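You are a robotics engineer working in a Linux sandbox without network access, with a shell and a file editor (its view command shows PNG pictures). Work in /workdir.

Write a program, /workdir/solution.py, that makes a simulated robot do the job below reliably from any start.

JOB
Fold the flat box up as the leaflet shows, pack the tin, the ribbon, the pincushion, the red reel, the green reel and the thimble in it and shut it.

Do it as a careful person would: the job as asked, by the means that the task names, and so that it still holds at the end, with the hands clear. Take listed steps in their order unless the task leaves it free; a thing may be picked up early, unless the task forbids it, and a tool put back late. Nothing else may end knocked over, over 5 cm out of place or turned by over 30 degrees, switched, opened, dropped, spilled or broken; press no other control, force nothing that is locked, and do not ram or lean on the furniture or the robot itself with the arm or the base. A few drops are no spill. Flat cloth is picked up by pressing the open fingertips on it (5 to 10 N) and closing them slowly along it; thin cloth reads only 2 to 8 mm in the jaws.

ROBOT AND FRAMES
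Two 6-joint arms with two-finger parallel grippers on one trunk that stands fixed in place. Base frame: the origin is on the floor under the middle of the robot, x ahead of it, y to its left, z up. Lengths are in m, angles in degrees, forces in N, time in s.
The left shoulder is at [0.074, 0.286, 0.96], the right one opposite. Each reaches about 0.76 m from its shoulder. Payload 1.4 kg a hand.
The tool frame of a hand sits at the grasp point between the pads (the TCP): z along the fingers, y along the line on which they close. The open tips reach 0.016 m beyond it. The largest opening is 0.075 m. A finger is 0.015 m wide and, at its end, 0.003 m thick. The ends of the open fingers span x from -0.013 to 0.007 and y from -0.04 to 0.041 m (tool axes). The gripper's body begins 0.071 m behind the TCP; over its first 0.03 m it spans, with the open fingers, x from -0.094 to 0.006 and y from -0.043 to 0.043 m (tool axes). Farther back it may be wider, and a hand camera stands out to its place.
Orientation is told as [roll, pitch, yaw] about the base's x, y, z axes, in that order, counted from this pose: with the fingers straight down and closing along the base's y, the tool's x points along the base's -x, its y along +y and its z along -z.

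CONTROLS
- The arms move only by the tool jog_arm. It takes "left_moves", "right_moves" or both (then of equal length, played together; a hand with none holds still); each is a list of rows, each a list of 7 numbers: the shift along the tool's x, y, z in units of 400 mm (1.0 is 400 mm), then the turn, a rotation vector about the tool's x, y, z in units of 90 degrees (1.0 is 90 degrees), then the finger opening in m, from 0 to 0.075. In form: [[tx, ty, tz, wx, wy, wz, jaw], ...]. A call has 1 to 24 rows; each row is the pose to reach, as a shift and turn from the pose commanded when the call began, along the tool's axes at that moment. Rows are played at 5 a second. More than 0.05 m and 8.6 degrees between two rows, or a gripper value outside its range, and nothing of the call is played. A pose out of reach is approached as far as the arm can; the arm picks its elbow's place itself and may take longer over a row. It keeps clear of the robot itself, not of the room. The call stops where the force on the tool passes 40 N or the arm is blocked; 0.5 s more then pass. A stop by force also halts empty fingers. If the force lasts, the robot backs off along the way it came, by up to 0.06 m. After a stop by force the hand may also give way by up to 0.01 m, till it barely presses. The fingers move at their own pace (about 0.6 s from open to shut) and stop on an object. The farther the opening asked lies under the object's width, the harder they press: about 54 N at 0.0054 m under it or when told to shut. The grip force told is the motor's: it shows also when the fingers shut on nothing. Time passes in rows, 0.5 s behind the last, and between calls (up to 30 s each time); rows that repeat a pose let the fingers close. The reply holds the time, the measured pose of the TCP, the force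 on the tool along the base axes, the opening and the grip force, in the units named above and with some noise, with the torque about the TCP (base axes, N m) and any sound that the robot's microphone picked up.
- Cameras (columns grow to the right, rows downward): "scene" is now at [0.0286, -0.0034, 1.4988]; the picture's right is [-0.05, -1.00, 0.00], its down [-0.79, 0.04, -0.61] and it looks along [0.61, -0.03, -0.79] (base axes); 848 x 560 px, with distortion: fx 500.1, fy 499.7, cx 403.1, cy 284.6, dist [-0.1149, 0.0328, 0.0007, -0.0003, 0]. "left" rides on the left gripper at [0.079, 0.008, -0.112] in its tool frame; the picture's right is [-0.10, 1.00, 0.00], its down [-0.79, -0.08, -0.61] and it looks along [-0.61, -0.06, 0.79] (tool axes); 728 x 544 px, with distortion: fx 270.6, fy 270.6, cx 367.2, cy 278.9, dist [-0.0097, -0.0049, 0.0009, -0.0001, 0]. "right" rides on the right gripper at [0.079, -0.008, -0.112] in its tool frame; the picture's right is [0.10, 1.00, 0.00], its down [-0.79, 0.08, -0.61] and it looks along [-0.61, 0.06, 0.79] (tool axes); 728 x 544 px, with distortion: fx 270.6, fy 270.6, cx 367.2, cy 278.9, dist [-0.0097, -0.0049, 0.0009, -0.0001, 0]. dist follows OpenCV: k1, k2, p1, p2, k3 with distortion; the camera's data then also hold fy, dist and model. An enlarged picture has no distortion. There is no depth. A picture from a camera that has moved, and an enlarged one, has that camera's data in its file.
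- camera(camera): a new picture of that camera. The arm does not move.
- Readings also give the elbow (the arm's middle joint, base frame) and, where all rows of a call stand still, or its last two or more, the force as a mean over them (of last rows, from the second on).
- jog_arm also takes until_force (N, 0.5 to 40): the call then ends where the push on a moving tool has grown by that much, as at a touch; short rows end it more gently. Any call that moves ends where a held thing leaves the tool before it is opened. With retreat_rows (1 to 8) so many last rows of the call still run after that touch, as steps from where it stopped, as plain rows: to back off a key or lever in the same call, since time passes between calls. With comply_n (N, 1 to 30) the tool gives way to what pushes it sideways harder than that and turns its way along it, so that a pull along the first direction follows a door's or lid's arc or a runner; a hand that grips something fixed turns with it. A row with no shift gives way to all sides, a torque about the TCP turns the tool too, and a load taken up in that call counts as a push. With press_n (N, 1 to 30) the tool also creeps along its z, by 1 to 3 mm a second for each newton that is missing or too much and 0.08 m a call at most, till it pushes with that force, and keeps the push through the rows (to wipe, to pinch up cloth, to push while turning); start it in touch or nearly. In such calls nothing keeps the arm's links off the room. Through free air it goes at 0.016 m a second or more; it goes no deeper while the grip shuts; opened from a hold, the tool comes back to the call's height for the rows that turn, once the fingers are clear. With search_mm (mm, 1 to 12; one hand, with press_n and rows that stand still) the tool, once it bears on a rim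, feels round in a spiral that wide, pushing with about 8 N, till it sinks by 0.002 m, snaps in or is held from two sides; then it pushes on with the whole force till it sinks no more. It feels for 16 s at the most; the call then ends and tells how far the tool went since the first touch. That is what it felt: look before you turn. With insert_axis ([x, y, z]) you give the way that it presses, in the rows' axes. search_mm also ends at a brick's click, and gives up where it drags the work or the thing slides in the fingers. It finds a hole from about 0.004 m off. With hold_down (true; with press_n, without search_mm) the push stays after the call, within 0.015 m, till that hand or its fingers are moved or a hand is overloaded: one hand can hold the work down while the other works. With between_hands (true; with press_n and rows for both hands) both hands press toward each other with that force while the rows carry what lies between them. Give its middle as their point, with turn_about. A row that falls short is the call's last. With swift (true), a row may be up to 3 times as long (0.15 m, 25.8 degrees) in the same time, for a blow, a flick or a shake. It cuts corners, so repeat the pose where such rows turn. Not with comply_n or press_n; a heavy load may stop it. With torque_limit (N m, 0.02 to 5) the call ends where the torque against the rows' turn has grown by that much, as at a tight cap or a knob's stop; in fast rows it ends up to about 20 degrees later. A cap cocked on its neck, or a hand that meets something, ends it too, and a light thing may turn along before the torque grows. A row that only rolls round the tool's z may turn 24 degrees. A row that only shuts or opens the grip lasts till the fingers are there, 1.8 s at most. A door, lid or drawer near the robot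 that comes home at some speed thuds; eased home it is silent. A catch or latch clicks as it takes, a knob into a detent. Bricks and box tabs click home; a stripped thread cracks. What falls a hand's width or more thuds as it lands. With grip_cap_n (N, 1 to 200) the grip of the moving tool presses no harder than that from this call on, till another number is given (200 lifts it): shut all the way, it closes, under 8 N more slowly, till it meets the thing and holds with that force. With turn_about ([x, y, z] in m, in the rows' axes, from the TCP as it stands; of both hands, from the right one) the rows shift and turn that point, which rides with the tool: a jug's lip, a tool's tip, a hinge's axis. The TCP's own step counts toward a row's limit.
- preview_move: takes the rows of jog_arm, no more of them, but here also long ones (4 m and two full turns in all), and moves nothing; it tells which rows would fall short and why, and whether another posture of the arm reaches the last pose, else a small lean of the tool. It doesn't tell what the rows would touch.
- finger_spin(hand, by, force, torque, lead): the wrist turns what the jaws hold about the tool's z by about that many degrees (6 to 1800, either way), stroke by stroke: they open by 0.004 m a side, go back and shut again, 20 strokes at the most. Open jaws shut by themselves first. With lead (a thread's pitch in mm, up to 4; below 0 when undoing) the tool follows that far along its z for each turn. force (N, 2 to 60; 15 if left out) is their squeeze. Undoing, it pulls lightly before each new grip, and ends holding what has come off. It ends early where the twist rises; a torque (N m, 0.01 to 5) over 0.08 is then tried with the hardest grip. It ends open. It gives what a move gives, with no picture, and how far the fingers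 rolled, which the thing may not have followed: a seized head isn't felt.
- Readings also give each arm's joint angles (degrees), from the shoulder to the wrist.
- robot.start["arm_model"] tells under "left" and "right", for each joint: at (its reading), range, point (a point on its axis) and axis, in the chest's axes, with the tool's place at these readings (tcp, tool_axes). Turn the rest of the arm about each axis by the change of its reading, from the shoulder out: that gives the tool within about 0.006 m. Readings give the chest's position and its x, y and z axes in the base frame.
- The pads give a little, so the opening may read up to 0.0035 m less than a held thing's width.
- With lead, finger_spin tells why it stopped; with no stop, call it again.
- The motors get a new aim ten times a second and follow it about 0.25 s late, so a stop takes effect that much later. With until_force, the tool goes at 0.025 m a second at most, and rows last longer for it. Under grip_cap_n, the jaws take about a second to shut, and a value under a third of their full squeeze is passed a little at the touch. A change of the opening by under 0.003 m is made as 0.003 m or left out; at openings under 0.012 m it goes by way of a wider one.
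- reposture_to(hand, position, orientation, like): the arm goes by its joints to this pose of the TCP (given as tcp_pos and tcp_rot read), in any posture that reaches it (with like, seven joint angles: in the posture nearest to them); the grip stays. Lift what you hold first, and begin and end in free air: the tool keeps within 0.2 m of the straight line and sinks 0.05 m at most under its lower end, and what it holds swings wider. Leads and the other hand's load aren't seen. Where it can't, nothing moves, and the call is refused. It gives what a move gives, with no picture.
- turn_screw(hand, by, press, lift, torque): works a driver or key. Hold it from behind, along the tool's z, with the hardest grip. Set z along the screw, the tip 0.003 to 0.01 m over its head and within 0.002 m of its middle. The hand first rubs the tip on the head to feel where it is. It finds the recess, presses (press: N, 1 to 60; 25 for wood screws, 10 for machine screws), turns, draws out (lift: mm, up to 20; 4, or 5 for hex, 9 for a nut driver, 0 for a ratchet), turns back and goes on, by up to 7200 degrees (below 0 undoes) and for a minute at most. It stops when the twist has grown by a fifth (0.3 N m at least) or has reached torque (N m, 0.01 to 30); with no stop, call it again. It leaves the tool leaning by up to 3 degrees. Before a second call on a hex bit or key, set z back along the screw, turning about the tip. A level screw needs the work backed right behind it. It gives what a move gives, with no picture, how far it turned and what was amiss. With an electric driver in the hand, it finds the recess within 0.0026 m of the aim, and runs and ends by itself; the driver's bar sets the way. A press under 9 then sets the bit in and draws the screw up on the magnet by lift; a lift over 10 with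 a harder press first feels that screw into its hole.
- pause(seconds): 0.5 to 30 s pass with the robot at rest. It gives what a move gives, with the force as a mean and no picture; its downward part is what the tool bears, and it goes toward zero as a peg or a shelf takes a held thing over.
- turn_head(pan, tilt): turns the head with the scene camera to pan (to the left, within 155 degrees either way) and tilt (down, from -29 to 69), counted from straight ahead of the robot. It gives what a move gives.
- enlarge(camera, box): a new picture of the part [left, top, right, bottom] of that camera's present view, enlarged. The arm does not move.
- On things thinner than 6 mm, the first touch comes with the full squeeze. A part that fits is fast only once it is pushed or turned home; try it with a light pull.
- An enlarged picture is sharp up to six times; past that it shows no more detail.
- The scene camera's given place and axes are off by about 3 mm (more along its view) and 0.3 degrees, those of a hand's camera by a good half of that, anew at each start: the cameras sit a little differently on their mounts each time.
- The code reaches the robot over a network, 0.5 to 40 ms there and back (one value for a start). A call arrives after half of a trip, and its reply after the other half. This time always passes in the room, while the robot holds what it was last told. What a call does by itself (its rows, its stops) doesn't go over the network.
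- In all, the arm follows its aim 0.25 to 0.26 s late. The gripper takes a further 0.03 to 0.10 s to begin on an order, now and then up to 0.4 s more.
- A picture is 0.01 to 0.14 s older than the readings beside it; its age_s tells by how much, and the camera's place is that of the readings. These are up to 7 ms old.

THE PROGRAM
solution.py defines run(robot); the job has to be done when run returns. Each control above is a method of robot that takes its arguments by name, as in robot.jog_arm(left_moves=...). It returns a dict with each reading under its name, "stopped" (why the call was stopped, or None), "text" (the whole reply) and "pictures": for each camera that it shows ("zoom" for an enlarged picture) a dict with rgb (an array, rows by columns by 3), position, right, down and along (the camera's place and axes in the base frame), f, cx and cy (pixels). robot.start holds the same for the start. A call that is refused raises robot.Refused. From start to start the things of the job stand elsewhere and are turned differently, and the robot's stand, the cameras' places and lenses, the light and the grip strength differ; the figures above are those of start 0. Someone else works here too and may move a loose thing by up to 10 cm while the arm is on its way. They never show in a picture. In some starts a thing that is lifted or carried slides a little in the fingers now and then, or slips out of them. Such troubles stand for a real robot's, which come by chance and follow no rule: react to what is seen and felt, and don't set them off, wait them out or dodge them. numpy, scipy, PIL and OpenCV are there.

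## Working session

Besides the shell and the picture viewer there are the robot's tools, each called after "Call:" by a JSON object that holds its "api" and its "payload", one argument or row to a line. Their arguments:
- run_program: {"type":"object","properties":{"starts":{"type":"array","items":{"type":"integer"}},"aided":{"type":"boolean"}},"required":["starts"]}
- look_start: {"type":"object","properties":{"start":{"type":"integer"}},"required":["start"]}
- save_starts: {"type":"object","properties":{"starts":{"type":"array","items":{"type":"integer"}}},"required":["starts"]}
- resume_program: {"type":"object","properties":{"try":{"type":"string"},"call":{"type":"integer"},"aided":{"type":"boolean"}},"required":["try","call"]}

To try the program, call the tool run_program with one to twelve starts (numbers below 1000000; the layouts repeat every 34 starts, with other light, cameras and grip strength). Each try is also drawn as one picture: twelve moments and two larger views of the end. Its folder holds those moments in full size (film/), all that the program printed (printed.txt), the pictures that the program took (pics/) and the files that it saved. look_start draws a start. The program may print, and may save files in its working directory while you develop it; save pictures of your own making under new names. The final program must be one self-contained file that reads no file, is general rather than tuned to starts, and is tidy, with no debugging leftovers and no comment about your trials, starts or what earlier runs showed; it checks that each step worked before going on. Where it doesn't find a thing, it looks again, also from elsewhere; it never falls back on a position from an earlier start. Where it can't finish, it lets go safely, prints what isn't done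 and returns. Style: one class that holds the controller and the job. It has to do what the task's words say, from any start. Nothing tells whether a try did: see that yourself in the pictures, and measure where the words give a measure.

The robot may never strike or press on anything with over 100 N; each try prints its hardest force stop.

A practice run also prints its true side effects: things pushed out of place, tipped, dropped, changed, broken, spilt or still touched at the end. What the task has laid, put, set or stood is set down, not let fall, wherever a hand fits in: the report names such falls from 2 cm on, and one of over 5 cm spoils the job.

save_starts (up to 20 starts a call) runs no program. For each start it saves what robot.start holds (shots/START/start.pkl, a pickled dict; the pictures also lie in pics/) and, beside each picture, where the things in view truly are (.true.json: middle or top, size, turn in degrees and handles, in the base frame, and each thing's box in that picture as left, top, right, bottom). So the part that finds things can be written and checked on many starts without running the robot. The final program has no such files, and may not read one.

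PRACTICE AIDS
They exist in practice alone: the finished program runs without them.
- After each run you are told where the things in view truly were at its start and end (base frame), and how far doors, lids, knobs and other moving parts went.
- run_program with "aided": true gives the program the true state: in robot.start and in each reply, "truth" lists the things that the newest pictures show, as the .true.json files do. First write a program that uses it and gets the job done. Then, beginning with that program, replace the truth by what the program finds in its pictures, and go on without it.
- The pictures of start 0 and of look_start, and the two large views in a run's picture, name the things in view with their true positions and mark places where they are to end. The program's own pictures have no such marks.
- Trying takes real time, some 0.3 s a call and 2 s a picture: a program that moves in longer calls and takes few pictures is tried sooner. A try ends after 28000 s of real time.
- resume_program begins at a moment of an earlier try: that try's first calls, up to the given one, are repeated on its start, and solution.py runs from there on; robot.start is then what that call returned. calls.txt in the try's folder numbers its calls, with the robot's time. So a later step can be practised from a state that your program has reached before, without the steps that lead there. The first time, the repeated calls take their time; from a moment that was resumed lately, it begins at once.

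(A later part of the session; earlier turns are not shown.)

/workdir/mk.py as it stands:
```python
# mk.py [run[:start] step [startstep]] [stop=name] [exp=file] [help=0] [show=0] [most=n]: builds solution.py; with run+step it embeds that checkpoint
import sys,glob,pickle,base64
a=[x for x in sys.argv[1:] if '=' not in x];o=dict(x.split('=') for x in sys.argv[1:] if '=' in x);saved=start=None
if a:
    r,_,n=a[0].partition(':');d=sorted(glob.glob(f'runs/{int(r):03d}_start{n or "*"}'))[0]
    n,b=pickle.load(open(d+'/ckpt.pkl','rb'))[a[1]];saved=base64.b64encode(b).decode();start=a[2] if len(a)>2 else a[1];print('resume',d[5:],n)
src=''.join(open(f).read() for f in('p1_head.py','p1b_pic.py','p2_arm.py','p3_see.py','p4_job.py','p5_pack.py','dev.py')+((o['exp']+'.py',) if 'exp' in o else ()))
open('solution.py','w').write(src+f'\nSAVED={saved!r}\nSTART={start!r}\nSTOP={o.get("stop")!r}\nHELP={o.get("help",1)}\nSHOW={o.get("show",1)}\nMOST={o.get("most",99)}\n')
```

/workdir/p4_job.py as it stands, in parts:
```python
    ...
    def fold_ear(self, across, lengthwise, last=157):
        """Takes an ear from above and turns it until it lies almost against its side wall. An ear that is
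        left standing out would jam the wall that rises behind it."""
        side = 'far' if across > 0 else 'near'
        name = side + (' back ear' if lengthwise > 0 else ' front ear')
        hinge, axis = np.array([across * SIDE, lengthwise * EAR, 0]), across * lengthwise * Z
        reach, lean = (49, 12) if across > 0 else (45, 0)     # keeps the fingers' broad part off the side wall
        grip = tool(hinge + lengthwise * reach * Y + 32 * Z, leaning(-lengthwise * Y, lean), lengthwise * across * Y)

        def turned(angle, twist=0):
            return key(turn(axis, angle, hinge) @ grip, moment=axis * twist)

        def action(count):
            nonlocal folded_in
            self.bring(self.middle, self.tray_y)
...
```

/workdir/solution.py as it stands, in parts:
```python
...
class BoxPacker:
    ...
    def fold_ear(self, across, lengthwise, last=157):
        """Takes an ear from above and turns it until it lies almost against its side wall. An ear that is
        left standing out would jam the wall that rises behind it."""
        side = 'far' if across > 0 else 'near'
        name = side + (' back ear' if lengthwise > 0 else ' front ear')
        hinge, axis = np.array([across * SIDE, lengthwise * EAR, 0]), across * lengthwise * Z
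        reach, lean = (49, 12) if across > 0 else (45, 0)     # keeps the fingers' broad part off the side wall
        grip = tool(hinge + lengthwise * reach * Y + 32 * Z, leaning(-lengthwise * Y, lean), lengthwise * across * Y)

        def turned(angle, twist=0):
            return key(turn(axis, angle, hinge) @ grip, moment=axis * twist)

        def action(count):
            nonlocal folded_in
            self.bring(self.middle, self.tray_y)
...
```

```bash
cd /workdir && python3 dry.py 15 stop=front -v | grep -E 'ears|ear ' | head; sed -i 's/(49, 12) if across/(49, 0) if across/' solution.py; python3 dry.py 15 stop=front | grep ears
```

```text
  bear   
  near   cmd 26 hands 27 cplate 28 low 42 card 17 
  ears   cmd 34 cplate 55 low 28 card 47 item 24 !! hands -8@390:descend<pinch
  edge 200 leaflet 620 far 390 near 404 [ 0.   0.   0.   0.   0.   0.  -0.   0.7  0.7 -0.1  0.  -0.   0.   0.7  0.7 -0.1 -0.  -0. ] None
 > folding the near side 0 152
 > folding the near side 1 204
 > folding the near back ear 0 243
 > folding the far back ear 0 301
 > folding the near front ear 0 339
 > folding the far front ear 0 377
  ears   cplate 55 low 28 card 47 item 24 !! hands 17@396:succeeds<fold_ear
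```

```bash
cd /workdir && sed -i 's/(49, 12) if across > 0 else (45, 0) /(49, 12 * (lengthwise > 0)) if across > 0 else (45, 0) /' p4_job.py && python3 mk.py help=0 most=6 && (python3 dry.py 15 stop=front | grep ears) ; (python3 dry.py 3 stop=front leaflet=540 | grep ears); python3 mk.py 70:83 ears help=0 most=6 stop=fw
```

```text
  ears   cplate 55 low 28 card 47 item 24 !! hands 17@396:succeeds<fold_ear
  ears   low 28 leaf 25 card 57 item 12 !! hands 18@396:descend<pinch
resume 070_start83 318
```

```bash
cd /workdir && python3 mk.py help=0 most=6
```

```text
(no output)
```

Call:
{"api": "run_program", "payload": {
  "starts": [77,78,79,80,81,84,85,86],
  "aided": true
}}

```text
start 77: the program ran to its end; ended at 1028 s after 1087 calls; force stops 0; side effects: none; picture: runs/074_start77/film.png
truly, at the start (base frame, m): flat box middle [0.342, 0.133, 0.741], turned 21.0 degrees; tin middle [0.543, -0.23, 0.75], turned -86.0 degrees; flat box inside top [0.341, 0.135, 0.743], turned 21.0 degrees; ribbon middle [0.507, -0.068, 0.75], turned 173.0 degrees; pincushion middle [0.353, -0.158, 0.754], turned 123.0 degrees; red reel middle [0.425, -0.153, 0.755], turned 173.0 degrees; green reel middle [0.459, -0.259, 0.755], turned 66.0 degrees; thimble middle [0.282, -0.1, 0.751], turned -170.0 degrees; flat box front wall middle [0.375, 0.046, 0.741], turned to -0.0 degrees (shut 90.0, open 0.0); flat box left side middle [0.236, 0.093, 0.741], turned to -0.0 degrees (shut 90.0, open 0.0); flat box wall top middle [0.386, 0.018, 0.741], turned to -0.0 degrees (shut 90.0, open 0.0); flat box left front ear middle [0.27, 0.006, 0.741], turned to -0.0 degrees (shut 90.0, open 0.0); flat box back wall middle [0.309, 0.22, 0.741], turned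 to -0.0 degrees (shut 90.0, open 0.0); flat box inner wall middle [0.397, -0.009, 0.741], turned to -0.0 degrees (shut 90.0, open 0.0); flat box right side middle [0.448, 0.174, 0.741], turned to -0.0 degrees (shut 90.0, open 0.0); flat box left back ear middle [0.203, 0.179, 0.741], turned to 0.0 degrees (shut 90.0, open 0.0)
truly, at the end (base frame, m): flat box middle [0.379, 0.099, 0.741], turned 8.0 degrees; tin middle [0.543, -0.23, 0.75], turned -86.0 degrees; flat box inside top [0.378, 0.101, 0.743], turned 8.0 degrees; ribbon middle [0.507, -0.068, 0.75], turned 173.0 degrees; pincushion middle [0.353, -0.158, 0.754], turned 123.0 degrees; red reel middle [0.425, -0.153, 0.755], turned 173.0 degrees; green reel middle [0.459, -0.259, 0.755], turned 66.0 degrees; thimble middle [0.282, -0.1, 0.751], turned -170.0 degrees; flat box wall top middle [0.387, 0.036, 0.795], turned to 79.4 degrees (shut 90.0, open 0.0); flat box lid flap middle [0.343, 0.361, 0.742], turned to 0.1 degrees (shut 90.0, open 0.0); flat box front wall middle [0.388, 0.033, 0.768], turned to 89.6 degrees (shut 90.0, open 0.0); flat box left front ear middle [0.33, 0.028, 0.769], turned to 89.6 degrees (shut 90.0, open 0.0); flat box inner wall middle [0.387, 0.04, 0.77], turned to 99.7 degrees (shut 90.0, open 0.0); flat box lid middle [0.354, 0.279, 0.742], turned to 0.0 degrees (shut 90.0, open 0.0); flat box right lid wing middle [0.446, 0.294, 0.758], turned to 56.5 degrees (shut 90.0, open 0.0); flat box right front ear middle [0.444, 0.044, 0.769], turned to 89.6 degrees (shut 90.0, open 0.0)
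truly, parts that move: flat box front wall turns from 90 (shut) to 0 (open) degrees: -0 at the start, -3 to 90.6 on the way, 89.6 at the end; flat box left side turns from 90 (shut) to 0 (open) degrees: -0 at the start, -0 to 146.7 on the way, 88.9 at the end; flat box wall top turns from 90 (shut) to 0 (open) degrees: -0 at the start, -0.1 to 98.5 on the way, 79.4 at the end; flat box left front ear turns from 90 (shut) to 0 (open) degrees: -0 at the start, -27.9 to 156.1 on the way, 89.6 at the end; flat box back wall turns from 90 (shut) to 0 (open) degrees: -0 at the start, -1.8 to 12.5 on the way, 0 at the end; flat box inner wall turns from 90 (shut) to 0 (open) degrees: -0 at the start, -0 to 108.8 on the way, 99.7 at the end; flat box right side turns from 90 (shut) to 0 (open) degrees: -0 at the start, -0 to 143 on the way, 88.9 at the end; flat box left back ear turns from 90 (shut) to 0 (open) degrees: 0 at the start, -27.9 to 158.7 on the way, 90.2 at the end
fw FAILED folding the far wing fw1 fw2 fw3 fw4 fw5 fw6 | 0 troubles, 1087 calls 1185 s

start 78: the program ran to its end; ended at 939 s after 1004 calls; force stops 0; side effects: none; picture: runs/074_start78/film.png
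truly, at the start (base frame, m): flat box middle [0.382, 0.175, 0.741], turned -12.0 degrees; tin middle [0.615, -0.177, 0.75], turned -142.0 degrees; flat box inside top [0.383, 0.177, 0.743], turned -12.0 degrees; ribbon middle [0.653, -0.07, 0.75], turned 104.0 degrees; pincushion middle [0.384, -0.096, 0.754], turned 104.0 degrees; red reel middle [0.484, -0.083, 0.755], turned 150.0 degrees; green reel middle [0.388, -0.181, 0.755], turned -129.0 degrees; thimble middle [0.283, -0.132, 0.751], turned 108.0 degrees; flat box left front ear middle [0.252, 0.109, 0.741], turned to -0.0 degrees (shut 90.0, open 0.0); flat box wall top middle [0.356, 0.055, 0.741], turned to -0.0 degrees (shut 90.0, open 0.0); flat box inner wall middle [0.35, 0.026, 0.741], turned to -0.0 degrees (shut 90.0, open 0.0); flat box front wall middle [0.362, 0.084, 0.741], turned to -0.0 degrees (shut 90.0, open 0.0); flat box left side middle [0.272, 0.199, 0.741], turned to -0.0 degrees (shut 90.0, open 0.0); flat box right front ear middle [0.473, 0.061, 0.741], turned to -0.0 degrees (shut 90.0, open 0.0); flat box left back ear middle [0.292, 0.29, 0.741], turned to 0.0 degrees (shut 90.0, open 0.0); flat box back wall middle [0.402, 0.266, 0.741], turned to -0.0 degrees (shut 90.0, open 0.0)
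truly, at the end (base frame, m): flat box middle [0.376, 0.095, 0.742], turned 8.0 degrees; tin middle [0.615, -0.177, 0.75], turned -142.0 degrees; flat box inside top [0.376, 0.097, 0.743], turned 8.0 degrees; ribbon middle [0.653, -0.07, 0.75], turned 104.0 degrees; pincushion middle [0.384, -0.096, 0.754], turned 104.0 degrees; red reel middle [0.484, -0.083, 0.755], turned 150.0 degrees; green reel middle [0.388, -0.181, 0.755], turned -129.0 degrees; thimble middle [0.283, -0.132, 0.751], turned 108.0 degrees; flat box wall top middle [0.385, 0.032, 0.795], turned to 85.8 degrees (shut 90.0, open 0.0); flat box lid flap middle [0.341, 0.358, 0.742], turned to 0.1 degrees (shut 90.0, open 0.0); flat box front wall middle [0.385, 0.029, 0.768], turned to 89.5 degrees (shut 90.0, open 0.0); flat box left front ear middle [0.328, 0.025, 0.768], turned to 89.6 degrees (shut 90.0, open 0.0); flat box inner wall middle [0.384, 0.036, 0.769], turned to 93.4 degrees (shut 90.0, open 0.0); flat box lid middle [0.352, 0.275, 0.741], turned to 0.0 degrees (shut 90.0, open 0.0); flat box right lid wing middle [0.443, 0.29, 0.758], turned to 57.9 degrees (shut 90.0, open 0.0); flat box right front ear middle [0.442, 0.04, 0.769], turned to 89.6 degrees (shut 90.0, open 0.0)
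truly, parts that move: flat box left front ear turns from 90 (shut) to 0 (open) degrees: -0 at the start, -26.3 to 155.1 on the way, 89.6 at the end; flat box wall top turns from 90 (shut) to 0 (open) degrees: -0 at the start, -0.1 to 98.5 on the way, 85.8 at the end; flat box inner wall turns from 90 (shut) to 0 (open) degrees: -0 at the start, -0 to 105.8 on the way, 93.4 at the end; flat box front wall turns from 90 (shut) to 0 (open) degrees: -0 at the start, -4.4 to 90.5 on the way, 89.5 at the end; flat box left side turns from 90 (shut) to 0 (open) degrees: -0 at the start, -0 to 150.9 on the way, 89.1 at the end; flat box right front ear turns from 90 (shut) to 0 (open) degrees: -0 at the start, -15.8 to 156.8 on the way, 89.6 at the end; flat box left back ear turns from 90 (shut) to 0 (open) degrees: 0 at the start, -44.8 to 158 on the way, 89.9 at the end; flat box back wall turns from 90 (shut) to 0 (open) degrees: -0 at the start, -0.9 to 12.4 on the way, -0 at the end
fw FAILED folding the far wing fs2 fw2 fw3 fw4 fw5 fw6 | 0 troubles, 1004 calls 1097 s

start 79: the program ran to its end; ended at 976 s after 1048 calls; force stops 0; side effects: none; picture: runs/074_start79/film.png
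truly, at the start (base frame, m): flat box middle [0.438, 0.22, 0.741], turned -23.0 degrees; tin middle [0.606, -0.157, 0.75], turned 62.0 degrees; flat box inside top [0.438, 0.221, 0.743], turned -23.0 degrees; ribbon middle [0.596, -0.048, 0.75], turned -133.0 degrees; pincushion middle [0.449, -0.15, 0.754], turned -83.0 degrees; red reel middle [0.463, -0.048, 0.755], turned 129.0 degrees; green reel middle [0.514, -0.118, 0.755], turned -10.0 degrees; thimble middle [0.326, -0.024, 0.751], turned 38.0 degrees; flat box front wall middle [0.401, 0.134, 0.741], turned to -0.0 degrees (shut 90.0, open 0.0); flat box left front ear middle [0.297, 0.179, 0.741], turned to -0.0 degrees (shut 90.0, open 0.0); flat box wall top middle [0.389, 0.107, 0.741], turned to -0.0 degrees (shut 90.0, open 0.0); flat box inner wall middle [0.377, 0.08, 0.741], turned to -0.0 degrees (shut 90.0, open 0.0); flat box left side middle [0.334, 0.264, 0.741], turned to -0.0 degrees (shut 90.0, open 0.0); flat box right front ear middle [0.505, 0.09, 0.741], turned to -0.0 degrees (shut 90.0, open 0.0); flat box back wall middle [0.474, 0.305, 0.741], turned to -0.0 degrees (shut 90.0, open 0.0); flat box right side middle [0.542, 0.175, 0.741], turned to -0.0 degrees (shut 90.0, open 0.0)
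truly, at the end (base frame, m): flat box middle [0.377, 0.1, 0.742], turned 5.0 degrees; tin middle [0.606, -0.157, 0.75], turned 62.0 degrees; flat box inside top [0.377, 0.102, 0.743], turned 5.0 degrees; ribbon middle [0.596, -0.048, 0.75], turned -133.0 degrees; pincushion middle [0.449, -0.15, 0.754], turned -83.0 degrees; red reel middle [0.463, -0.048, 0.755], turned 129.0 degrees; green reel middle [0.514, -0.118, 0.755], turned -10.0 degrees; thimble middle [0.328, -0.062, 0.751], turned 34.0 degrees; flat box wall top middle [0.383, 0.037, 0.795], turned to 87.2 degrees (shut 90.0, open 0.0); flat box lid flap middle [0.353, 0.364, 0.742], turned to 0.3 degrees (shut 90.0, open 0.0); flat box front wall middle [0.383, 0.033, 0.768], turned to 89.5 degrees (shut 90.0, open 0.0); flat box inner wall middle [0.382, 0.041, 0.769], turned to 92.0 degrees (shut 90.0, open 0.0); flat box left front ear middle [0.325, 0.032, 0.768], turned to 89.6 degrees (shut 90.0, open 0.0); flat box lid middle [0.361, 0.281, 0.741], turned to 0.0 degrees (shut 90.0, open 0.0); flat box right front ear middle [0.44, 0.042, 0.768], turned to 89.6 degrees (shut 90.0, open 0.0); flat box right lid wing middle [0.453, 0.292, 0.758], turned to 57.3 degrees (shut 90.0, open 0.0)
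truly, parts that move: flat box front wall turns from 90 (shut) to 0 (open) degrees: -0 at the start, -3.7 to 90.5 on the way, 89.5 at the end; flat box left front ear turns from 90 (shut) to 0 (open) degrees: -0 at the start, -39.6 to 155.7 on the way, 89.6 at the end; flat box wall top turns from 90 (shut) to 0 (open) degrees: -0 at the start, -0.1 to 97.4 on the way, 87.2 at the end; flat box inner wall turns from 90 (shut) to 0 (open) degrees: -0 at the start, -0 to 107.4 on the way, 92 at the end; flat box left side turns from 90 (shut) to 0 (open) degrees: -0 at the start, -0 to 149.6 on the way, 89.1 at the end; flat box right front ear turns from 90 (shut) to 0 (open) degrees: -0 at the start, -9.3 to 158.1 on the way, 89.6 at the end; flat box back wall turns from 90 (shut) to 0 (open) degrees: -0 at the start, -0.8 to 12.9 on the way, -0 at the end; flat box right side turns from 90 (shut) to 0 (open) degrees: -0 at the start, -0 to 145.1 on the way, 89.1 at the end
fw FAILED folding the far wing fw2 fw3 fw4 fw5 fw6 | 0 troubles, 1048 calls 1129 s

start 80: the program ran to its end; ended at 986 s after 1048 calls; force stops 0; side effects: none; picture: runs/074_start80/film.png
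truly, at the start (base frame, m): flat box middle [0.418, 0.2, 0.741], turned 18.0 degrees; tin middle [0.547, -0.009, 0.75], turned 39.0 degrees; flat box inside top [0.417, 0.202, 0.743], turned 18.0 degrees; ribbon middle [0.373, -0.129, 0.75], turned 44.0 degrees; pincushion middle [0.4, -0.041, 0.754], turned 79.0 degrees; red reel middle [0.666, -0.07, 0.755], turned 89.0 degrees; green reel middle [0.491, -0.17, 0.755], turned -48.0 degrees; thimble middle [0.268, -0.048, 0.751], turned -135.0 degrees; flat box left side middle [0.31, 0.165, 0.741], turned to -0.0 degrees (shut 90.0, open 0.0); flat box left back ear middle [0.281, 0.253, 0.741], turned to 0.0 degrees (shut 90.0, open 0.0); flat box left front ear middle [0.339, 0.077, 0.741], turned to -0.0 degrees (shut 90.0, open 0.0); flat box back wall middle [0.389, 0.289, 0.741], turned to -0.0 degrees (shut 90.0, open 0.0); flat box front wall middle [0.447, 0.112, 0.741], turned to -0.0 degrees (shut 90.0, open 0.0); flat box wall top middle [0.456, 0.083, 0.741], turned to -0.0 degrees (shut 90.0, open 0.0); flat box inner wall middle [0.465, 0.055, 0.741], turned to -0.0 degrees (shut 90.0, open 0.0); flat box left lid wing middle [0.263, 0.343, 0.741], turned to 0.0 degrees (shut 90.0, open 0.0)
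truly, at the end (base frame, m): flat box middle [0.38, 0.1, 0.742], turned 3.0 degrees; tin middle [0.542, -0.066, 0.75], turned 35.0 degrees; flat box inside top [0.38, 0.102, 0.743], turned 3.0 degrees; ribbon middle [0.373, -0.129, 0.75], turned 44.0 degrees; pincushion middle [0.442, -0.067, 0.754], turned 73.0 degrees; red reel middle [0.666, -0.07, 0.755], turned 89.0 degrees; green reel middle [0.491, -0.17, 0.755], turned -48.0 degrees; thimble middle [0.268, -0.048, 0.751], turned -135.0 degrees; flat box wall top middle [0.384, 0.037, 0.795], turned to 85.3 degrees (shut 90.0, open 0.0); flat box lid flap middle [0.365, 0.364, 0.742], turned to 0.2 degrees (shut 90.0, open 0.0); flat box front wall middle [0.384, 0.034, 0.768], turned to 89.5 degrees (shut 90.0, open 0.0); flat box inner wall middle [0.384, 0.041, 0.769], turned to 93.9 degrees (shut 90.0, open 0.0); flat box left front ear middle [0.327, 0.033, 0.769], turned to 89.6 degrees (shut 90.0, open 0.0); flat box lid middle [0.37, 0.281, 0.742], turned to 0.0 degrees (shut 90.0, open 0.0); flat box right front ear middle [0.442, 0.04, 0.769], turned to 89.6 degrees (shut 90.0, open 0.0); flat box right lid wing middle [0.462, 0.29, 0.758], turned to 56.1 degrees (shut 90.0, open 0.0)
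truly, parts that move: flat box left side turns from 90 (shut) to 0 (open) degrees: -0 at the start, -0 to 147.3 on the way, 89 at the end; flat box left back ear turns from 90 (shut) to 0 (open) degrees: 0 at the start, -29.1 to 158 on the way, 90.1 at the end; flat box left front ear turns from 90 (shut) to 0 (open) degrees: -0 at the start, -29.2 to 155.3 on the way, 89.6 at the end; flat box back wall turns from 90 (shut) to 0 (open) degrees: -0 at the start, -0.8 to 14.1 on the way, -0 at the end; flat box front wall turns from 90 (shut) to 0 (open) degrees: -0 at the start, -3.5 to 90.5 on the way, 89.5 at the end; flat box wall top turns from 90 (shut) to 0 (open) degrees: -0 at the start, -0.1 to 98 on the way, 85.3 at the end; flat box inner wall turns from 90 (shut) to 0 (open) degrees: -0 at the start, -0 to 107.4 on the way, 93.9 at the end; flat box left lid wing turns from 90 (shut) to 0 (open) degrees: 0 at the start, 0 to 1.4 on the way, 1.3 at the end
fw FAILED folding the far wing mr1 fw2 fw3 fw4 fw5 fw6 | 0 troubles, 1048 calls 1152 s

start 81: the program ran to its end; ended at 578 s after 616 calls; force stops 0; side effects: none; picture: runs/074_start81/film.png
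truly, at the start (base frame, m): flat box middle [0.478, 0.24, 0.741], turned 47.0 degrees; tin middle [0.438, -0.002, 0.75], turned 122.0 degrees; flat box inside top [0.477, 0.241, 0.743], turned 47.0 degrees; ribbon middle [0.671, -0.132, 0.75], turned -5.0 degrees; pincushion middle [0.395, -0.097, 0.754], turned 174.0 degrees; red reel middle [0.512, -0.094, 0.755], turned 5.0 degrees; green reel middle [0.667, -0.017, 0.755], turned 107.0 degrees; thimble middle [0.682, -0.07, 0.751], turned -122.0 degrees; flat box left back ear middle [0.333, 0.221, 0.741], turned to 0.0 degrees (shut 90.0, open 0.0); flat box left side middle [0.4, 0.158, 0.741], turned to -0.0 degrees (shut 90.0, open 0.0); flat box back wall middle [0.41, 0.304, 0.741], turned to -0.0 degrees (shut 90.0, open 0.0); flat box left lid wing middle [0.274, 0.293, 0.741], turned to 0.0 degrees (shut 90.0, open 0.0); flat box left front ear middle [0.468, 0.095, 0.741], turned to -0.0 degrees (shut 90.0, open 0.0); flat box lid middle [0.346, 0.365, 0.741], turned to -0.0 degrees (shut 90.0, open 0.0); flat box front wall middle [0.546, 0.176, 0.741], turned to -0.0 degrees (shut 90.0, open 0.0); flat box wall top middle [0.568, 0.156, 0.741], turned to -0.0 degrees (shut 90.0, open 0.0)
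truly, at the end (base frame, m): flat box middle [0.415, 0.233, 0.742], turned 0.0 degrees; tin middle [0.596, -0.074, 0.75], turned 105.0 degrees; flat box inside top [0.415, 0.234, 0.743], turned 0.0 degrees; ribbon middle [0.671, -0.132, 0.75], turned -5.0 degrees; pincushion middle [0.336, -0.069, 0.754], turned 173.0 degrees; red reel middle [0.512, -0.094, 0.755], turned 5.0 degrees; green reel middle [0.667, -0.017, 0.755], turned 107.0 degrees; thimble middle [0.682, -0.07, 0.751], turned -122.0 degrees; flat box inner wall middle [0.415, 0.08, 0.743], turned to 0.9 degrees (shut 90.0, open 0.0); flat box wall top middle [0.415, 0.11, 0.742], turned to 0.9 degrees (shut 90.0, open 0.0); flat box lid flap middle [0.414, 0.497, 0.742], turned to -0.0 degrees (shut 90.0, open 0.0); flat box front wall middle [0.415, 0.14, 0.742], turned to 0.1 degrees (shut 90.0, open 0.0); flat box right front ear middle [0.509, 0.141, 0.768], turned to -11.4 degrees (shut 90.0, open 0.0); flat box lid middle [0.415, 0.414, 0.742], turned to 0.0 degrees (shut 90.0, open 0.0); flat box left lid wing middle [0.313, 0.417, 0.742], turned to 1.4 degrees (shut 90.0, open 0.0); flat box left front ear middle [0.304, 0.14, 0.752], turned to 1.1 degrees (shut 90.0, open 0.0)
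truly, parts that move: flat box left back ear turns from 90 (shut) to 0 (open) degrees: 0 at the start, 0 to 0.5 on the way, 0.3 at the end; flat box left side turns from 90 (shut) to 0 (open) degrees: -0 at the start, -34.9 to 48.4 on the way, 21.8 at the end; flat box back wall turns from 90 (shut) to 0 (open) degrees: -0 at the start, -2.2 to 1.7 on the way, -0 at the end; flat box left lid wing turns from 90 (shut) to 0 (open) degrees: 0 at the start, 0 to 1.5 on the way, 1.4 at the end; flat box left front ear turns from 90 (shut) to 0 (open) degrees: -0 at the start, -0 to 13.8 on the way, 1.1 at the end; flat box lid turns from 90 (shut) to 0 (open) degrees: -0 at the start, -0.5 to 0.3 on the way, 0 at the end; flat box front wall turns from 90 (shut) to 0 (open) degrees: -0 at the start, -0.1 to 0.9 on the way, 0.1 at the end; flat box wall top turns from 90 (shut) to 0 (open) degrees: -0 at the start, -0 to 1.1 on the way, 0.9 at the end
near FAILED folding the near side mr1 ns2 ns3 ns4 ns5 ns6 | 1 troubles, 616 calls 567 s

start 84: the program ran to its end; ended at 1167 s after 1239 calls; force stops 0; side effects: none; picture: runs/074_start84/film.png
truly, at the start (base frame, m): flat box middle [0.52, 0.267, 0.741], turned 23.0 degrees; tin middle [0.32, 0.039, 0.75], turned -87.0 degrees; flat box inside top [0.519, 0.269, 0.743], turned 23.0 degrees; ribbon middle [0.524, 0.001, 0.75], turned -76.0 degrees; pincushion middle [0.665, 0.013, 0.754], turned 123.0 degrees; red reel middle [0.627, -0.067, 0.755], turned 120.0 degrees; green reel middle [0.39, -0.037, 0.755], turned 41.0 degrees; thimble middle [0.466, 0.028, 0.751], turned 118.0 degrees; flat box left side middle [0.416, 0.224, 0.741], turned to -0.0 degrees (shut 90.0, open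 0.0); flat box left front ear middle [0.452, 0.138, 0.741], turned to -0.0 degrees (shut 90.0, open 0.0); flat box left back ear middle [0.38, 0.309, 0.741], turned to 0.0 degrees (shut 90.0, open 0.0); flat box left lid wing middle [0.355, 0.398, 0.741], turned to 0.0 degrees (shut 90.0, open 0.0); flat box front wall middle [0.556, 0.181, 0.741], turned to -0.0 degrees (shut 90.0, open 0.0); flat box back wall middle [0.484, 0.353, 0.741], turned to -0.0 degrees (shut 90.0, open 0.0); flat box wall top middle [0.568, 0.154, 0.741], turned to -0.0 degrees (shut 90.0, open 0.0); flat box inner wall middle [0.579, 0.127, 0.741], turned to -0.0 degrees (shut 90.0, open 0.0)
truly, at the end (base frame, m): flat box middle [0.379, 0.102, 0.741], turned 4.0 degrees; tin middle [0.296, -0.073, 0.75], turned -96.0 degrees; flat box inside top [0.379, 0.104, 0.743], turned 4.0 degrees; ribbon middle [0.545, -0.072, 0.75], turned -77.0 degrees; pincushion middle [0.626, -0.037, 0.754], turned 127.0 degrees; red reel middle [0.628, -0.08, 0.755], turned 131.0 degrees; green reel middle [0.385, -0.064, 0.755], turned 36.0 degrees; thimble middle [0.467, -0.063, 0.751], turned 107.0 degrees; flat box wall top middle [0.384, 0.039, 0.795], turned to 84.2 degrees (shut 90.0, open 0.0); flat box lid flap middle [0.358, 0.366, 0.742], turned to 0.1 degrees (shut 90.0, open 0.0); flat box front wall middle [0.384, 0.036, 0.768], turned to 89.5 degrees (shut 90.0, open 0.0); flat box inner wall middle [0.383, 0.043, 0.769], turned to 95.0 degrees (shut 90.0, open 0.0); flat box left front ear middle [0.326, 0.035, 0.769], turned to 89.6 degrees (shut 90.0, open 0.0); flat box lid middle [0.365, 0.283, 0.742], turned to -0.0 degrees (shut 90.0, open 0.0); flat box right front ear middle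 [0.441, 0.043, 0.769], turned to 89.6 degrees (shut 90.0, open 0.0); flat box right lid wing middle [0.457, 0.293, 0.758], turned to 56.6 degrees (shut 90.0, open 0.0)
truly, parts that move: flat box left side turns from 90 (shut) to 0 (open) degrees: -0 at the start, -0 to 147.3 on the way, 89 at the end; flat box left front ear turns from 90 (shut) to 0 (open) degrees: -0 at the start, -29.5 to 155.1 on the way, 89.6 at the end; flat box left back ear turns from 90 (shut) to 0 (open) degrees: 0 at the start, -29.5 to 158 on the way, 89.9 at the end; flat box left lid wing turns from 90 (shut) to 0 (open) degrees: 0 at the start, 0 to 1.5 on the way, 1.3 at the end; flat box front wall turns from 90 (shut) to 0 (open) degrees: -0 at the start, -5.4 to 90.6 on the way, 89.5 at the end; flat box back wall turns from 90 (shut) to 0 (open) degrees: -0 at the start, -0.7 to 10.7 on the way, 0 at the end; flat box wall top turns from 90 (shut) to 0 (open) degrees: -0 at the start, -0.1 to 97 on the way, 84.2 at the end; flat box inner wall turns from 90 (shut) to 0 (open) degrees: -0 at the start, -0 to 107.6 on the way, 95 at the end
fw FAILED folding the far wing mr1 mr2 mr3 mr4 fw2 fw3 fw4 fw5 fw6 | 0 troubles, 1239 calls 1335 s

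start 85: the program ran to its end; ended at 1052 s after 1092 calls; force stops 0; side effects: none; picture: runs/074_start85/film.png
truly, at the start (base frame, m): flat box middle [0.357, 0.23, 0.741], turned 51.0 degrees; tin middle [0.412, -0.062, 0.75], turned -99.0 degrees; flat box inside top [0.356, 0.231, 0.743], turned 51.0 degrees; ribbon middle [0.517, -0.16, 0.75], turned 39.0 degrees; pincushion middle [0.294, 0.023, 0.754], turned -50.0 degrees; red reel middle [0.644, -0.047, 0.755], turned 180.0 degrees; green reel middle [0.422, -0.133, 0.755], turned 152.0 degrees; thimble middle [0.6, 0.003, 0.751], turned 60.0 degrees; flat box left side middle [0.286, 0.142, 0.741], turned to 0.0 degrees (shut 90.0, open 0.0); flat box left front ear middle [0.359, 0.084, 0.741], turned to -0.0 degrees (shut 90.0, open 0.0); flat box left back ear middle [0.214, 0.2, 0.741], turned to 0.0 degrees (shut 90.0, open 0.0); flat box front wall middle [0.43, 0.172, 0.741], turned to -0.0 degrees (shut 90.0, open 0.0); flat box back wall middle [0.284, 0.289, 0.741], turned to -0.0 degrees (shut 90.0, open 0.0); flat box wall top middle [0.453, 0.153, 0.741], turned to -0.0 degrees (shut 90.0, open 0.0); flat box inner wall middle [0.476, 0.135, 0.741], turned to -0.0 degrees (shut 90.0, open 0.0); flat box left lid wing middle [0.15, 0.266, 0.741], turned to 0.0 degrees (shut 90.0, open 0.0)
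truly, at the end (base frame, m): flat box middle [0.38, 0.103, 0.742], turned 3.0 degrees; tin middle [0.412, -0.062, 0.75], turned -99.0 degrees; flat box inside top [0.38, 0.104, 0.743], turned 3.0 degrees; ribbon middle [0.517, -0.16, 0.75], turned 39.0 degrees; pincushion middle [0.301, -0.068, 0.754], turned -35.0 degrees; red reel middle [0.644, -0.047, 0.755], turned 180.0 degrees; green reel middle [0.422, -0.133, 0.755], turned 152.0 degrees; thimble middle [0.559, -0.068, 0.751], turned 45.0 degrees; flat box wall top middle [0.384, 0.039, 0.795], turned to 82.1 degrees (shut 90.0, open 0.0); flat box lid flap middle [0.365, 0.367, 0.742], turned to 0.1 degrees (shut 90.0, open 0.0); flat box front wall middle [0.384, 0.036, 0.768], turned to 89.5 degrees (shut 90.0, open 0.0); flat box inner wall middle [0.384, 0.043, 0.769], turned to 97.1 degrees (shut 90.0, open 0.0); flat box left front ear middle [0.326, 0.036, 0.769], turned to 89.6 degrees (shut 90.0, open 0.0); flat box lid middle [0.37, 0.284, 0.742], turned to -0.0 degrees (shut 90.0, open 0.0); flat box right front ear middle [0.442, 0.043, 0.769], turned to 89.6 degrees (shut 90.0, open 0.0); flat box left lid wing middle [0.268, 0.281, 0.742], turned to 1.2 degrees (shut 90.0, open 0.0)
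truly, parts that move: flat box left side turns from 90 (shut) to 0 (open) degrees: 0 at the start, 0 to 146.7 on the way, 88.9 at the end; flat box left front ear turns from 90 (shut) to 0 (open) degrees: -0 at the start, -27.9 to 155.3 on the way, 89.6 at the end; flat box left back ear turns from 90 (shut) to 0 (open) degrees: 0 at the start, -27.9 to 158.7 on the way, 90.6 at the end; flat box front wall turns from 90 (shut) to 0 (open) degrees: -0 at the start, -3.6 to 90.6 on the way, 89.5 at the end; flat box back wall turns from 90 (shut) to 0 (open) degrees: -0 at the start, -0.7 to 13.2 on the way, -0 at the end; flat box wall top turns from 90 (shut) to 0 (open) degrees: -0 at the start, -0.1 to 97.8 on the way, 82.1 at the end; flat box inner wall turns from 90 (shut) to 0 (open) degrees: -0 at the start, -0 to 105.4 on the way, 97.1 at the end; flat box left lid wing turns from 90 (shut) to 0 (open) degrees: 0 at the start, 0 to 1.4 on the way, 1.2 at the end
fw FAILED folding the far wing mr1 mr2 fw2 fw3 fw4 fw5 fw6 | 1 troubles, 1092 calls 1218 s

start 86: the program ran to its end; ended at 863 s after 925 calls; force stops 0; side effects: none; picture: runs/074_start86/film.png
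truly, at the start (base frame, m): flat box middle [0.461, 0.174, 0.741], turned 27.0 degrees; tin middle [0.486, -0.19, 0.75], turned -147.0 degrees; flat box inside top [0.461, 0.176, 0.743], turned 27.0 degrees; ribbon middle [0.571, -0.22, 0.75], turned -178.0 degrees; pincushion middle [0.312, -0.168, 0.754], turned -159.0 degrees; red reel middle [0.518, -0.07, 0.755], turned -16.0 degrees; green reel middle [0.627, -0.143, 0.755], turned -85.0 degrees; thimble middle [0.359, -0.227, 0.751], turned -61.0 degrees; flat box left side middle [0.36, 0.124, 0.741], turned to -0.0 degrees (shut 90.0, open 0.0); flat box left front ear middle [0.402, 0.041, 0.741], turned to -0.0 degrees (shut 90.0, open 0.0); flat box left back ear middle [0.319, 0.207, 0.741], turned to 0.0 degrees (shut 90.0, open 0.0); flat box front wall middle [0.503, 0.091, 0.741], turned to -0.0 degrees (shut 90.0, open 0.0); flat box back wall middle [0.42, 0.258, 0.741], turned to -0.0 degrees (shut 90.0, open 0.0); flat box left lid wing middle [0.288, 0.294, 0.741], turned to 0.0 degrees (shut 90.0, open 0.0); flat box wall top middle [0.516, 0.064, 0.741], turned to -0.0 degrees (shut 90.0, open 0.0); flat box inner wall middle [0.529, 0.038, 0.741], turned to -0.0 degrees (shut 90.0, open 0.0)
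truly, at the end (base frame, m): flat box middle [0.384, 0.25, 0.742], turned 0.0 degrees; tin middle [0.486, -0.19, 0.75], turned -147.0 degrees; flat box inside top [0.384, 0.252, 0.743], turned 0.0 degrees; ribbon middle [0.571, -0.22, 0.75], turned -178.0 degrees; pincushion middle [0.312, -0.168, 0.754], turned -159.0 degrees; red reel middle [0.518, -0.07, 0.755], turned -16.0 degrees; green reel middle [0.627, -0.143, 0.755], turned -85.0 degrees; thimble middle [0.359, -0.227, 0.751], turned -61.0 degrees; flat box wall top middle [0.384, 0.187, 0.794], turned to 94.8 degrees (shut 90.0, open 0.0); flat box lid flap middle [0.385, 0.515, 0.742], turned to 0.1 degrees (shut 90.0, open 0.0); flat box front wall middle [0.384, 0.184, 0.768], turned to 89.5 degrees (shut 90.0, open 0.0); flat box lid middle [0.385, 0.432, 0.741], turned to 0.0 degrees (shut 90.0, open 0.0); flat box inner wall middle [0.384, 0.191, 0.768], turned to 84.4 degrees (shut 90.0, open 0.0); flat box left lid wing middle [0.283, 0.435, 0.742], turned to 1.2 degrees (shut 90.0, open 0.0); flat box right lid wing middle [0.486, 0.435, 0.742], turned to 0.5 degrees (shut 90.0, open 0.0); flat box left back ear middle [0.327, 0.314, 0.768], turned to 89.9 degrees (shut 90.0, open 0.0)
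truly, parts that move: flat box left side turns from 90 (shut) to 0 (open) degrees: -0 at the start, -0 to 146.9 on the way, 89.8 at the end; flat box left front ear turns from 90 (shut) to 0 (open) degrees: -0 at the start, -28 to 155.6 on the way, 89.6 at the end; flat box left back ear turns from 90 (shut) to 0 (open) degrees: 0 at the start, -27.9 to 158.3 on the way, 89.9 at the end; flat box front wall turns from 90 (shut) to 0 (open) degrees: -0 at the start, -3.9 to 90.5 on the way, 89.5 at the end; flat box back wall turns from 90 (shut) to 0 (open) degrees: -0 at the start, -0.9 to 13.3 on the way, -0 at the end; flat box left lid wing turns from 90 (shut) to 0 (open) degrees: 0 at the start, 0 to 1.5 on the way, 1.2 at the end; flat box wall top turns from 90 (shut) to 0 (open) degrees: -0 at the start, -0.1 to 96.8 on the way, 94.8 at the end; flat box inner wall turns from 90 (shut) to 0 (open) degrees: -0 at the start, -0 to 109.4 on the way, 84.4 at the end
front FAILED folding the front wall did not work fw1 ?inn fw2 ?inn ?inn fw3 ?inn | 1 troubles, 925 calls 944 s
```

```bash
cd /workdir && sed -n '/^# fw/,$p' runs/074_start79/dev.txt | cut -c1-150 | head -32; for s in 77 78 79 80 84 85 86; do grep -E ' ear l' runs/074_start$s/dev.txt | awk '{printf "%s ", $4; for(i=7;i<=NF;i++) if($i ~ /^[fn][bf]e=/) printf "%s  ", $i} END{print ""}'; done
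```

```text
# fw 662 t633
 > folding the far wing 0 662
 > placing the box 0 662
  667 g r [-0.8 -1.3 -0.3] off(-2,1,2 y0.1)
  684 S (386,103,0.2) off(-2,2,2 y-0.2) c [0, 0, 0]
  689 g l [ 0.5 -2.2 -0.1] off(-2,0,2 y-0.4)
  702 g r [1.  1.  0.1] off(-1,1,2 y-0.4)
   717 tipped r(17,-64,103.2) e(0,-1,2) w8.6 f(-7,-7,-2) fw=37 box(21,-0,57 y1 t39)
  738 S (386,105,0.2) off(-1,1,2 y-0.2) fw=18/nan c [0, 0, 0]
 > folding the far wing 1 738
  743 g r [-1.6  0.2 -0.1] off(-2,1,2 y-0.0)
  756 g l [ 2.2  0.1 -0. ] off(-0,2,2 y-0.1)
   767 upright l(64,200,36.2) e(5,0,6) w43.9 f(8,1,0) fw=82 box(-0,2,2 y-0 t0)
   781 over l(63,202,15.3) e(22,2,-2) w29.4 f(5,-1,3) fw=96 box(-0,2,2 y-0 t0)
  794 S (381,104,2.8) off(-1,1,2 y0.2) fw=57/nan c [0, 0, 0]
 > folding the far wing 2 794
  799 g r [-1.5  0.2 -0. ] off(-2,1,2 y0.4)
  812 g l [ 1.6  0.2 -0. ] off(-1,2,2 y0.4)
   823 upright l(59,199,30.2) e(-1,-1,-0) w43.4 f(7,0,-3) fw=90 box(-1,2,2 y0 t0)
   837 over l(62,202,16.7) e(21,2,-0) w29.2 f(5,-1,3) fw=97 box(-1,2,2 y0 t0)
  850 S (377,103,5.4) off(-1,1,2 y-0.4) fw=59/57 c [0, 0, 0]
 > folding the far wing 3 850
  855 g r [-1.   0.5  0. ] off(-2,2,2 y-0.2)
  866 g l [ 1.7  0.1 -0. ] off(0,2,2 y-0.3)
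   877 upright l(59,200,29.2) e(0,0,-1) w43.7 f(7,1,-3) fw=89 box(0,2,2 y-0 t0)
   891 over l(63,202,17.3) e(22,2,0) w29.2 f(5,-0,4) fw=96 box(0,2,2 y-0 t0)
  904 S (373,101,7.6) off(-1,1,2 y0.4) fw=59/57 c [0, 0, 0]
 > folding the far wing 4 904
 > placing the box 0 904
  909 g r [ 0.3 -0.1 -0. ] off(-0,1,2 y0.2)
  934 S (386,100,0.4) off(-1,2,2 y0.6) c [0, 0, 0]
  939 g r [-1.  -0.1 -0. ] off(-2,2,2 y0.7)
e(-7,-0,0) nbe=159  e(5,-2,1) fbe=159  e(-3,0,1) nfe=156  e(0,2,1) ffe=157  
e(-4,-1,1) nbe=158  e(5,-0,0) fbe=159  e(-4,-0,1) nfe=155  e(1,2,0) ffe=157  
e(-4,1,2) nbe=158  e(6,-2,2) fbe=160  e(-2,1,1) nfe=156  e(-1,5,2) ffe=158  
e(-5,-1,1) nbe=158  e(4,0,1) fbe=159  e(-3,-0,1) nfe=155  e(1,0,0) ffe=156  
e(-5,0,1) nbe=158  e(3,0,1) fbe=159  e(-3,1,1) nfe=155  e(0,2,-0) ffe=157  
e(-7,0,-0) nbe=159  e(4,-0,1) fbe=159  e(-1,1,1) nfe=155  e(0,1,-0) ffe=155  
e(-5,1,2) nbe=158  e(5,3,1) fbe=159  e(-2,2,1) nfe=156  e(1,2,1) ffe=157  
```

```bash
cd /workdir && sed -n '/^# far/,/^# near/p' runs/074_start78/dev.txt | cut -c1-150 | grep -v ' g [lr]'; echo; grep edge runs/074_start81/dev.txt | cut -c1-50; sed -n '/^# near/,$p' runs/074_start81/dev.txt | cut -c1-170 | grep -v ' g [lr]'; echo;  sed -n '/^# front/,$p' runs/074_start86/dev.txt | cut -c1-190 | grep -v ' g [lr]'; grep -h -B3 -A3 '!!' runs/074_start85/dev.txt | cut -c1-150
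```

```text
# far 82 t94
 > folding the far side 0 82
   117 lift l(45,-1,38.5) e(-40,7,1) w50.0 f(7,-1,-1) fs=6 box(-2,1,1 y0 t0)
  130 S (394,228,0.1) off(-0,2,2 y-0.1) fs=5/nan fbe=1/nan ffe=0/0 c [0, 0, 0]
 > folding the far side 1 130
   163 lift l(65,18,38.9) e(-20,6,2) w50.3 f(8,-0,-0) fs=81 box(-1,1,1 y1 t0)
  176 S (394,230,1.3) off(-1,2,2 y-0.3) fs=39/nan fbe=1/nan ffe=1/0 c [0, 0, 0]
 > folding the far side 2 176
   203 upright l(63,27,37.3) e(1,-1,-5) w44.0 f(8,1,-3) fs=87 box(-2,2,1 y1 t0)
   217 over l(39,30,25.2) e(1,2,-0) w29.6 f(7,1,9) fbe=-16 fs=142 ffe=-16 box(-3,3,1 y2 t0)
  230 S (392,233,3.1) off(-1,2,2 y-0.1) fs=84/nan fbe=-3/nan ffe=-4/-3 c [0, 0, 0]
# near 230 t222

  edge 288 leaflet 755 far 390 near 410 [ 2.5  2.8
# near 281 t284
 > folding the near side 0 281
   312 tipped l(7,47,134.5) e(-4,27,-14) w2.2 f(10,5,-7) fbe=2 fs=100 nfe=14 box(-52,-13,65 y2 t36)
  333 S (407,182,2.2) off(-4,0,3 y-0.2) ns=-7/nan nbe=5/nan nfe=4/1 c [0, 0, 0]
 > folding the near side 1 333
 > placing the box 0 333
  363 S (413,227,-0.4) off(-4,0,3 y0.4) nw=5/0 c [0, 0, 0]
   396 tipped l(9,32,149.4) e(3,12,-2) w2.2 f(9,1,-4) fbe=0 fs=95 ns=25 box(-37,10,70 y5 t42)
  417 S (415,229,-0.9) off(-4,0,2 y-0.1) ns=4/nan nbe=3/nan nfe=2/1 c [0, 0, 0]
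 > folding the near side 2 417
   restate l(-112,-24,3.7) e(0,-0,-0) w50.4 f(-10,0,14)
!! folding the near side: the arm was stopped: left hand would fall short: row 3 (row 3: the arm would meet the other arm; short by 0.01 m and 2.0 degrees; another
  464 S (414,226,-1.2) off(-5,1,2 y0.2) ns=3/nan nbe=2/nan nfe=2/1 c [0, 0, 0]
 > folding the near side 3 464
   499 tipped l(-4,36,151.4) e(1,16,-6) w2.2 f(13,-1,-6) fs=97 ns=24 box(-48,14,71 y6 t44)
  520 S (416,229,-0.5) off(-5,1,2 y0.5) ns=4/nan nbe=3/nan nfe=2/1 c [0, 0, 0]
 > folding the near side 4 520
   551 tipped l(-10,37,151.9) e(1,17,-8) w2.2 f(11,-2,-5) fs=98 ns=27 box(-51,16,71 y6 t45)
  572 S (419,232,0.2) off(-5,1,2 y-0.2) ns=7/nan nbe=2/nan nfe=2/1 c [0, 0, 0]
 > folding the near side 5 572
   603 lift l(-95,-8,41.8) e(-11,-0,4) w50.6 f(-11,0,4) ns=48 box(-3,-1,1 y-0 t0)
  616 S (419,232,0.1) off(-4,1,2 y-0.1) ns=22/nan nbe=-0/nan nfe=1/1 c [0, 0, 0]
 > folding the near side 6 616
FAILED folding the near side

# front 533 t536
 > folding the front wall 0 533
   561 up r(-42,-82,85.4) e(3,10,8) w44.7 f(-4,-5,0) ns=92 fro=90 top=6 inn=5 box(-3,-1,3 y2 t1)
   566 over r(-43,-55,43.3) e(2,-4,-4) w64.0 f(-3,-4,6) ns=92 fro=90 top=70 inn=18 box(-3,-1,2 y2 t0)
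   583 down r(-38,-55,20.5) e(7,7,1) w49.5 f(2,6,-2) fro=88 top=96 inn=35 box(4,-8,2 y1 t0)
   588 squeezed r(-46,-67,17.6) e(-1,-5,-1) w8.5 f(1,1,0) top=71 inn=109 box(-0,-2,4 y0 t1)
   heard click, click 592
   593 drawn r(-52,-73,4.2) e(-7,-11,-11) w9.2 f(0,0,22) top=80 inn=101 box(-2,-4,1 y0 t0)
   restate r(-52,-73,4.2) e(-0,0,-0) w9.2 f(0,0,22)
!! folding the front wall: the arm was stopped: right hand would fall short: row 1, 2, 3, 4 (row 1: the arm would meet the robot's body; short by 0.004 m and 1.0 d
  606 S (389,223,2.3) off(-2,0,2 y-0.3) fro=89/90 top=75/80 inn=105/99 c [0, 0, 0]
 > folding the front wall 1 606
   616 squeezed r(-27,-61,21.0) e(-2,-1,-1) w8.5 f(0,-0,4) top=80 inn=100 box(-2,4,2 y-0 t0)
   621 drawn r(-33,-65,4.4) e(-8,-5,-14) w9.2 f(1,1,20) top=81 inn=100 box(-3,3,2 y-0 t0)
  632 S (392,245,1.2) off(-3,-1,2 y-0.2) fro=89/nan c [0]
   648 pressed l(-1,-62,57.7) e(-1,-2,1) w0.0 f(0,-0,21) top=90 inn=89 box(-3,-2,2 y0 t0)
   666 pressed l(-4,-57,53.5) e(-4,-1,-3) w0.0 f(0,1,26) top=93 inn=86 box(-3,-2,2 y0 t0)
   684 pressed l(-5,-64,52.9) e(-5,-1,-4) w0.0 f(-1,1,28) top=94 inn=86 box(-3,-1,2 y0 t0)
  693 S (392,243,1.1) off(-3,1,2 y-0.1) fro=89/90 top=84/94 inn=102/86?? c [0, 0, 0]
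 > folding the front wall 2 693
 > placing the box 0 693
  723 S (386,223,0.6) off(-3,0,2 y0.4) top=84/91 inn=102/88?? c [0, 0, 0]
   733 squeezed r(-25,-61,20.6) e(-0,-1,-1) w8.5 f(1,2,5) top=91 inn=89 box(-2,4,2 y-1 t0)
   738 drawn r(-31,-65,4.2) e(-6,-5,-14) w9.2 f(0,1,20) top=92 inn=89 box(-3,3,1 y-1 t0)
  749 S (388,246,-0.5) off(-3,-1,2 y-0.5) fro=89/nan c [0]
   765 pressed l(-0,-62,57.8) e(-0,-2,1) w0.0 f(-1,-0,21) top=92 inn=88 box(-2,-2,2 y-0 t0)
   783 pressed l(-2,-56,54.1) e(-2,-0,-3) w0.0 f(0,-0,27) top=95 inn=84 box(-3,-3,2 y-0 t0)
   799 pressed l(-6,-63,52.9) e(-6,-0,-4) w0.0 f(1,1,30) top=95 inn=84 box(-3,-2,2 y-0 t0)
  808 S (388,245,-0.5) off(-3,-0,2 y-0.5) fro=89/90 top=87/95 inn=99/84?? c [0, 0, 0]
 > folding the front wall 3 808
 > placing the box 0 808
  838 S (385,230,1.3) off(-3,0,2 y-0.3) top=87/93 inn=99/86?? c [0, 0, 0]
   848 squeezed r(-26,-61,21.6) e(-1,-1,-0) w8.5 f(0,-2,4) top=94 inn=87 box(-2,3,2 y-0 t0)
   853 drawn r(-32,-66,4.4) e(-7,-6,-14) w9.2 f(1,2,20) top=94 inn=87 box(-3,2,2 y-0 t0)
  864 S (387,251,-0.0) off(-3,-1,2 y0.0) fro=89/nan c [0]
   880 pressed l(-2,-61,57.3) e(-2,-1,0) w0.0 f(-1,0,22) top=92 inn=87 box(-3,-2,2 y0 t0)
   898 pressed l(-3,-57,55.1) e(-3,-1,-2) w0.0 f(-0,-0,28) top=95 inn=84 box(-3,-3,2 y0 t0)
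   916 pressed l(-5,-64,52.6) e(-5,-1,-4) w0.0 f(-0,1,30) top=95 inn=84 box(-2,-2,2 y0 t0)
  925 S (387,251,-0.1) off(-3,-1,2 y0.1) fro=89/90 top=90/95 inn=96/84 c [0, 0, 0]
FAILED folding the front wall did not work
 > making room 0 47
   way pincushion [296.  21.] (30, 0) 0 jaw 75 room 19 head 54
   seen [-72.9 -50.6]
!! making room: the pincushion has been moved
  57 things tin[ 2 -1] rib[ 2 -1] pin[ 4 -2] red[ 2 -1] gre[ 3 -2] thi[ 3 -2]
 > making room 1 57
   way pincushion [227. -32.] (1, 0) 0 jaw 75 room 11 head 28
```

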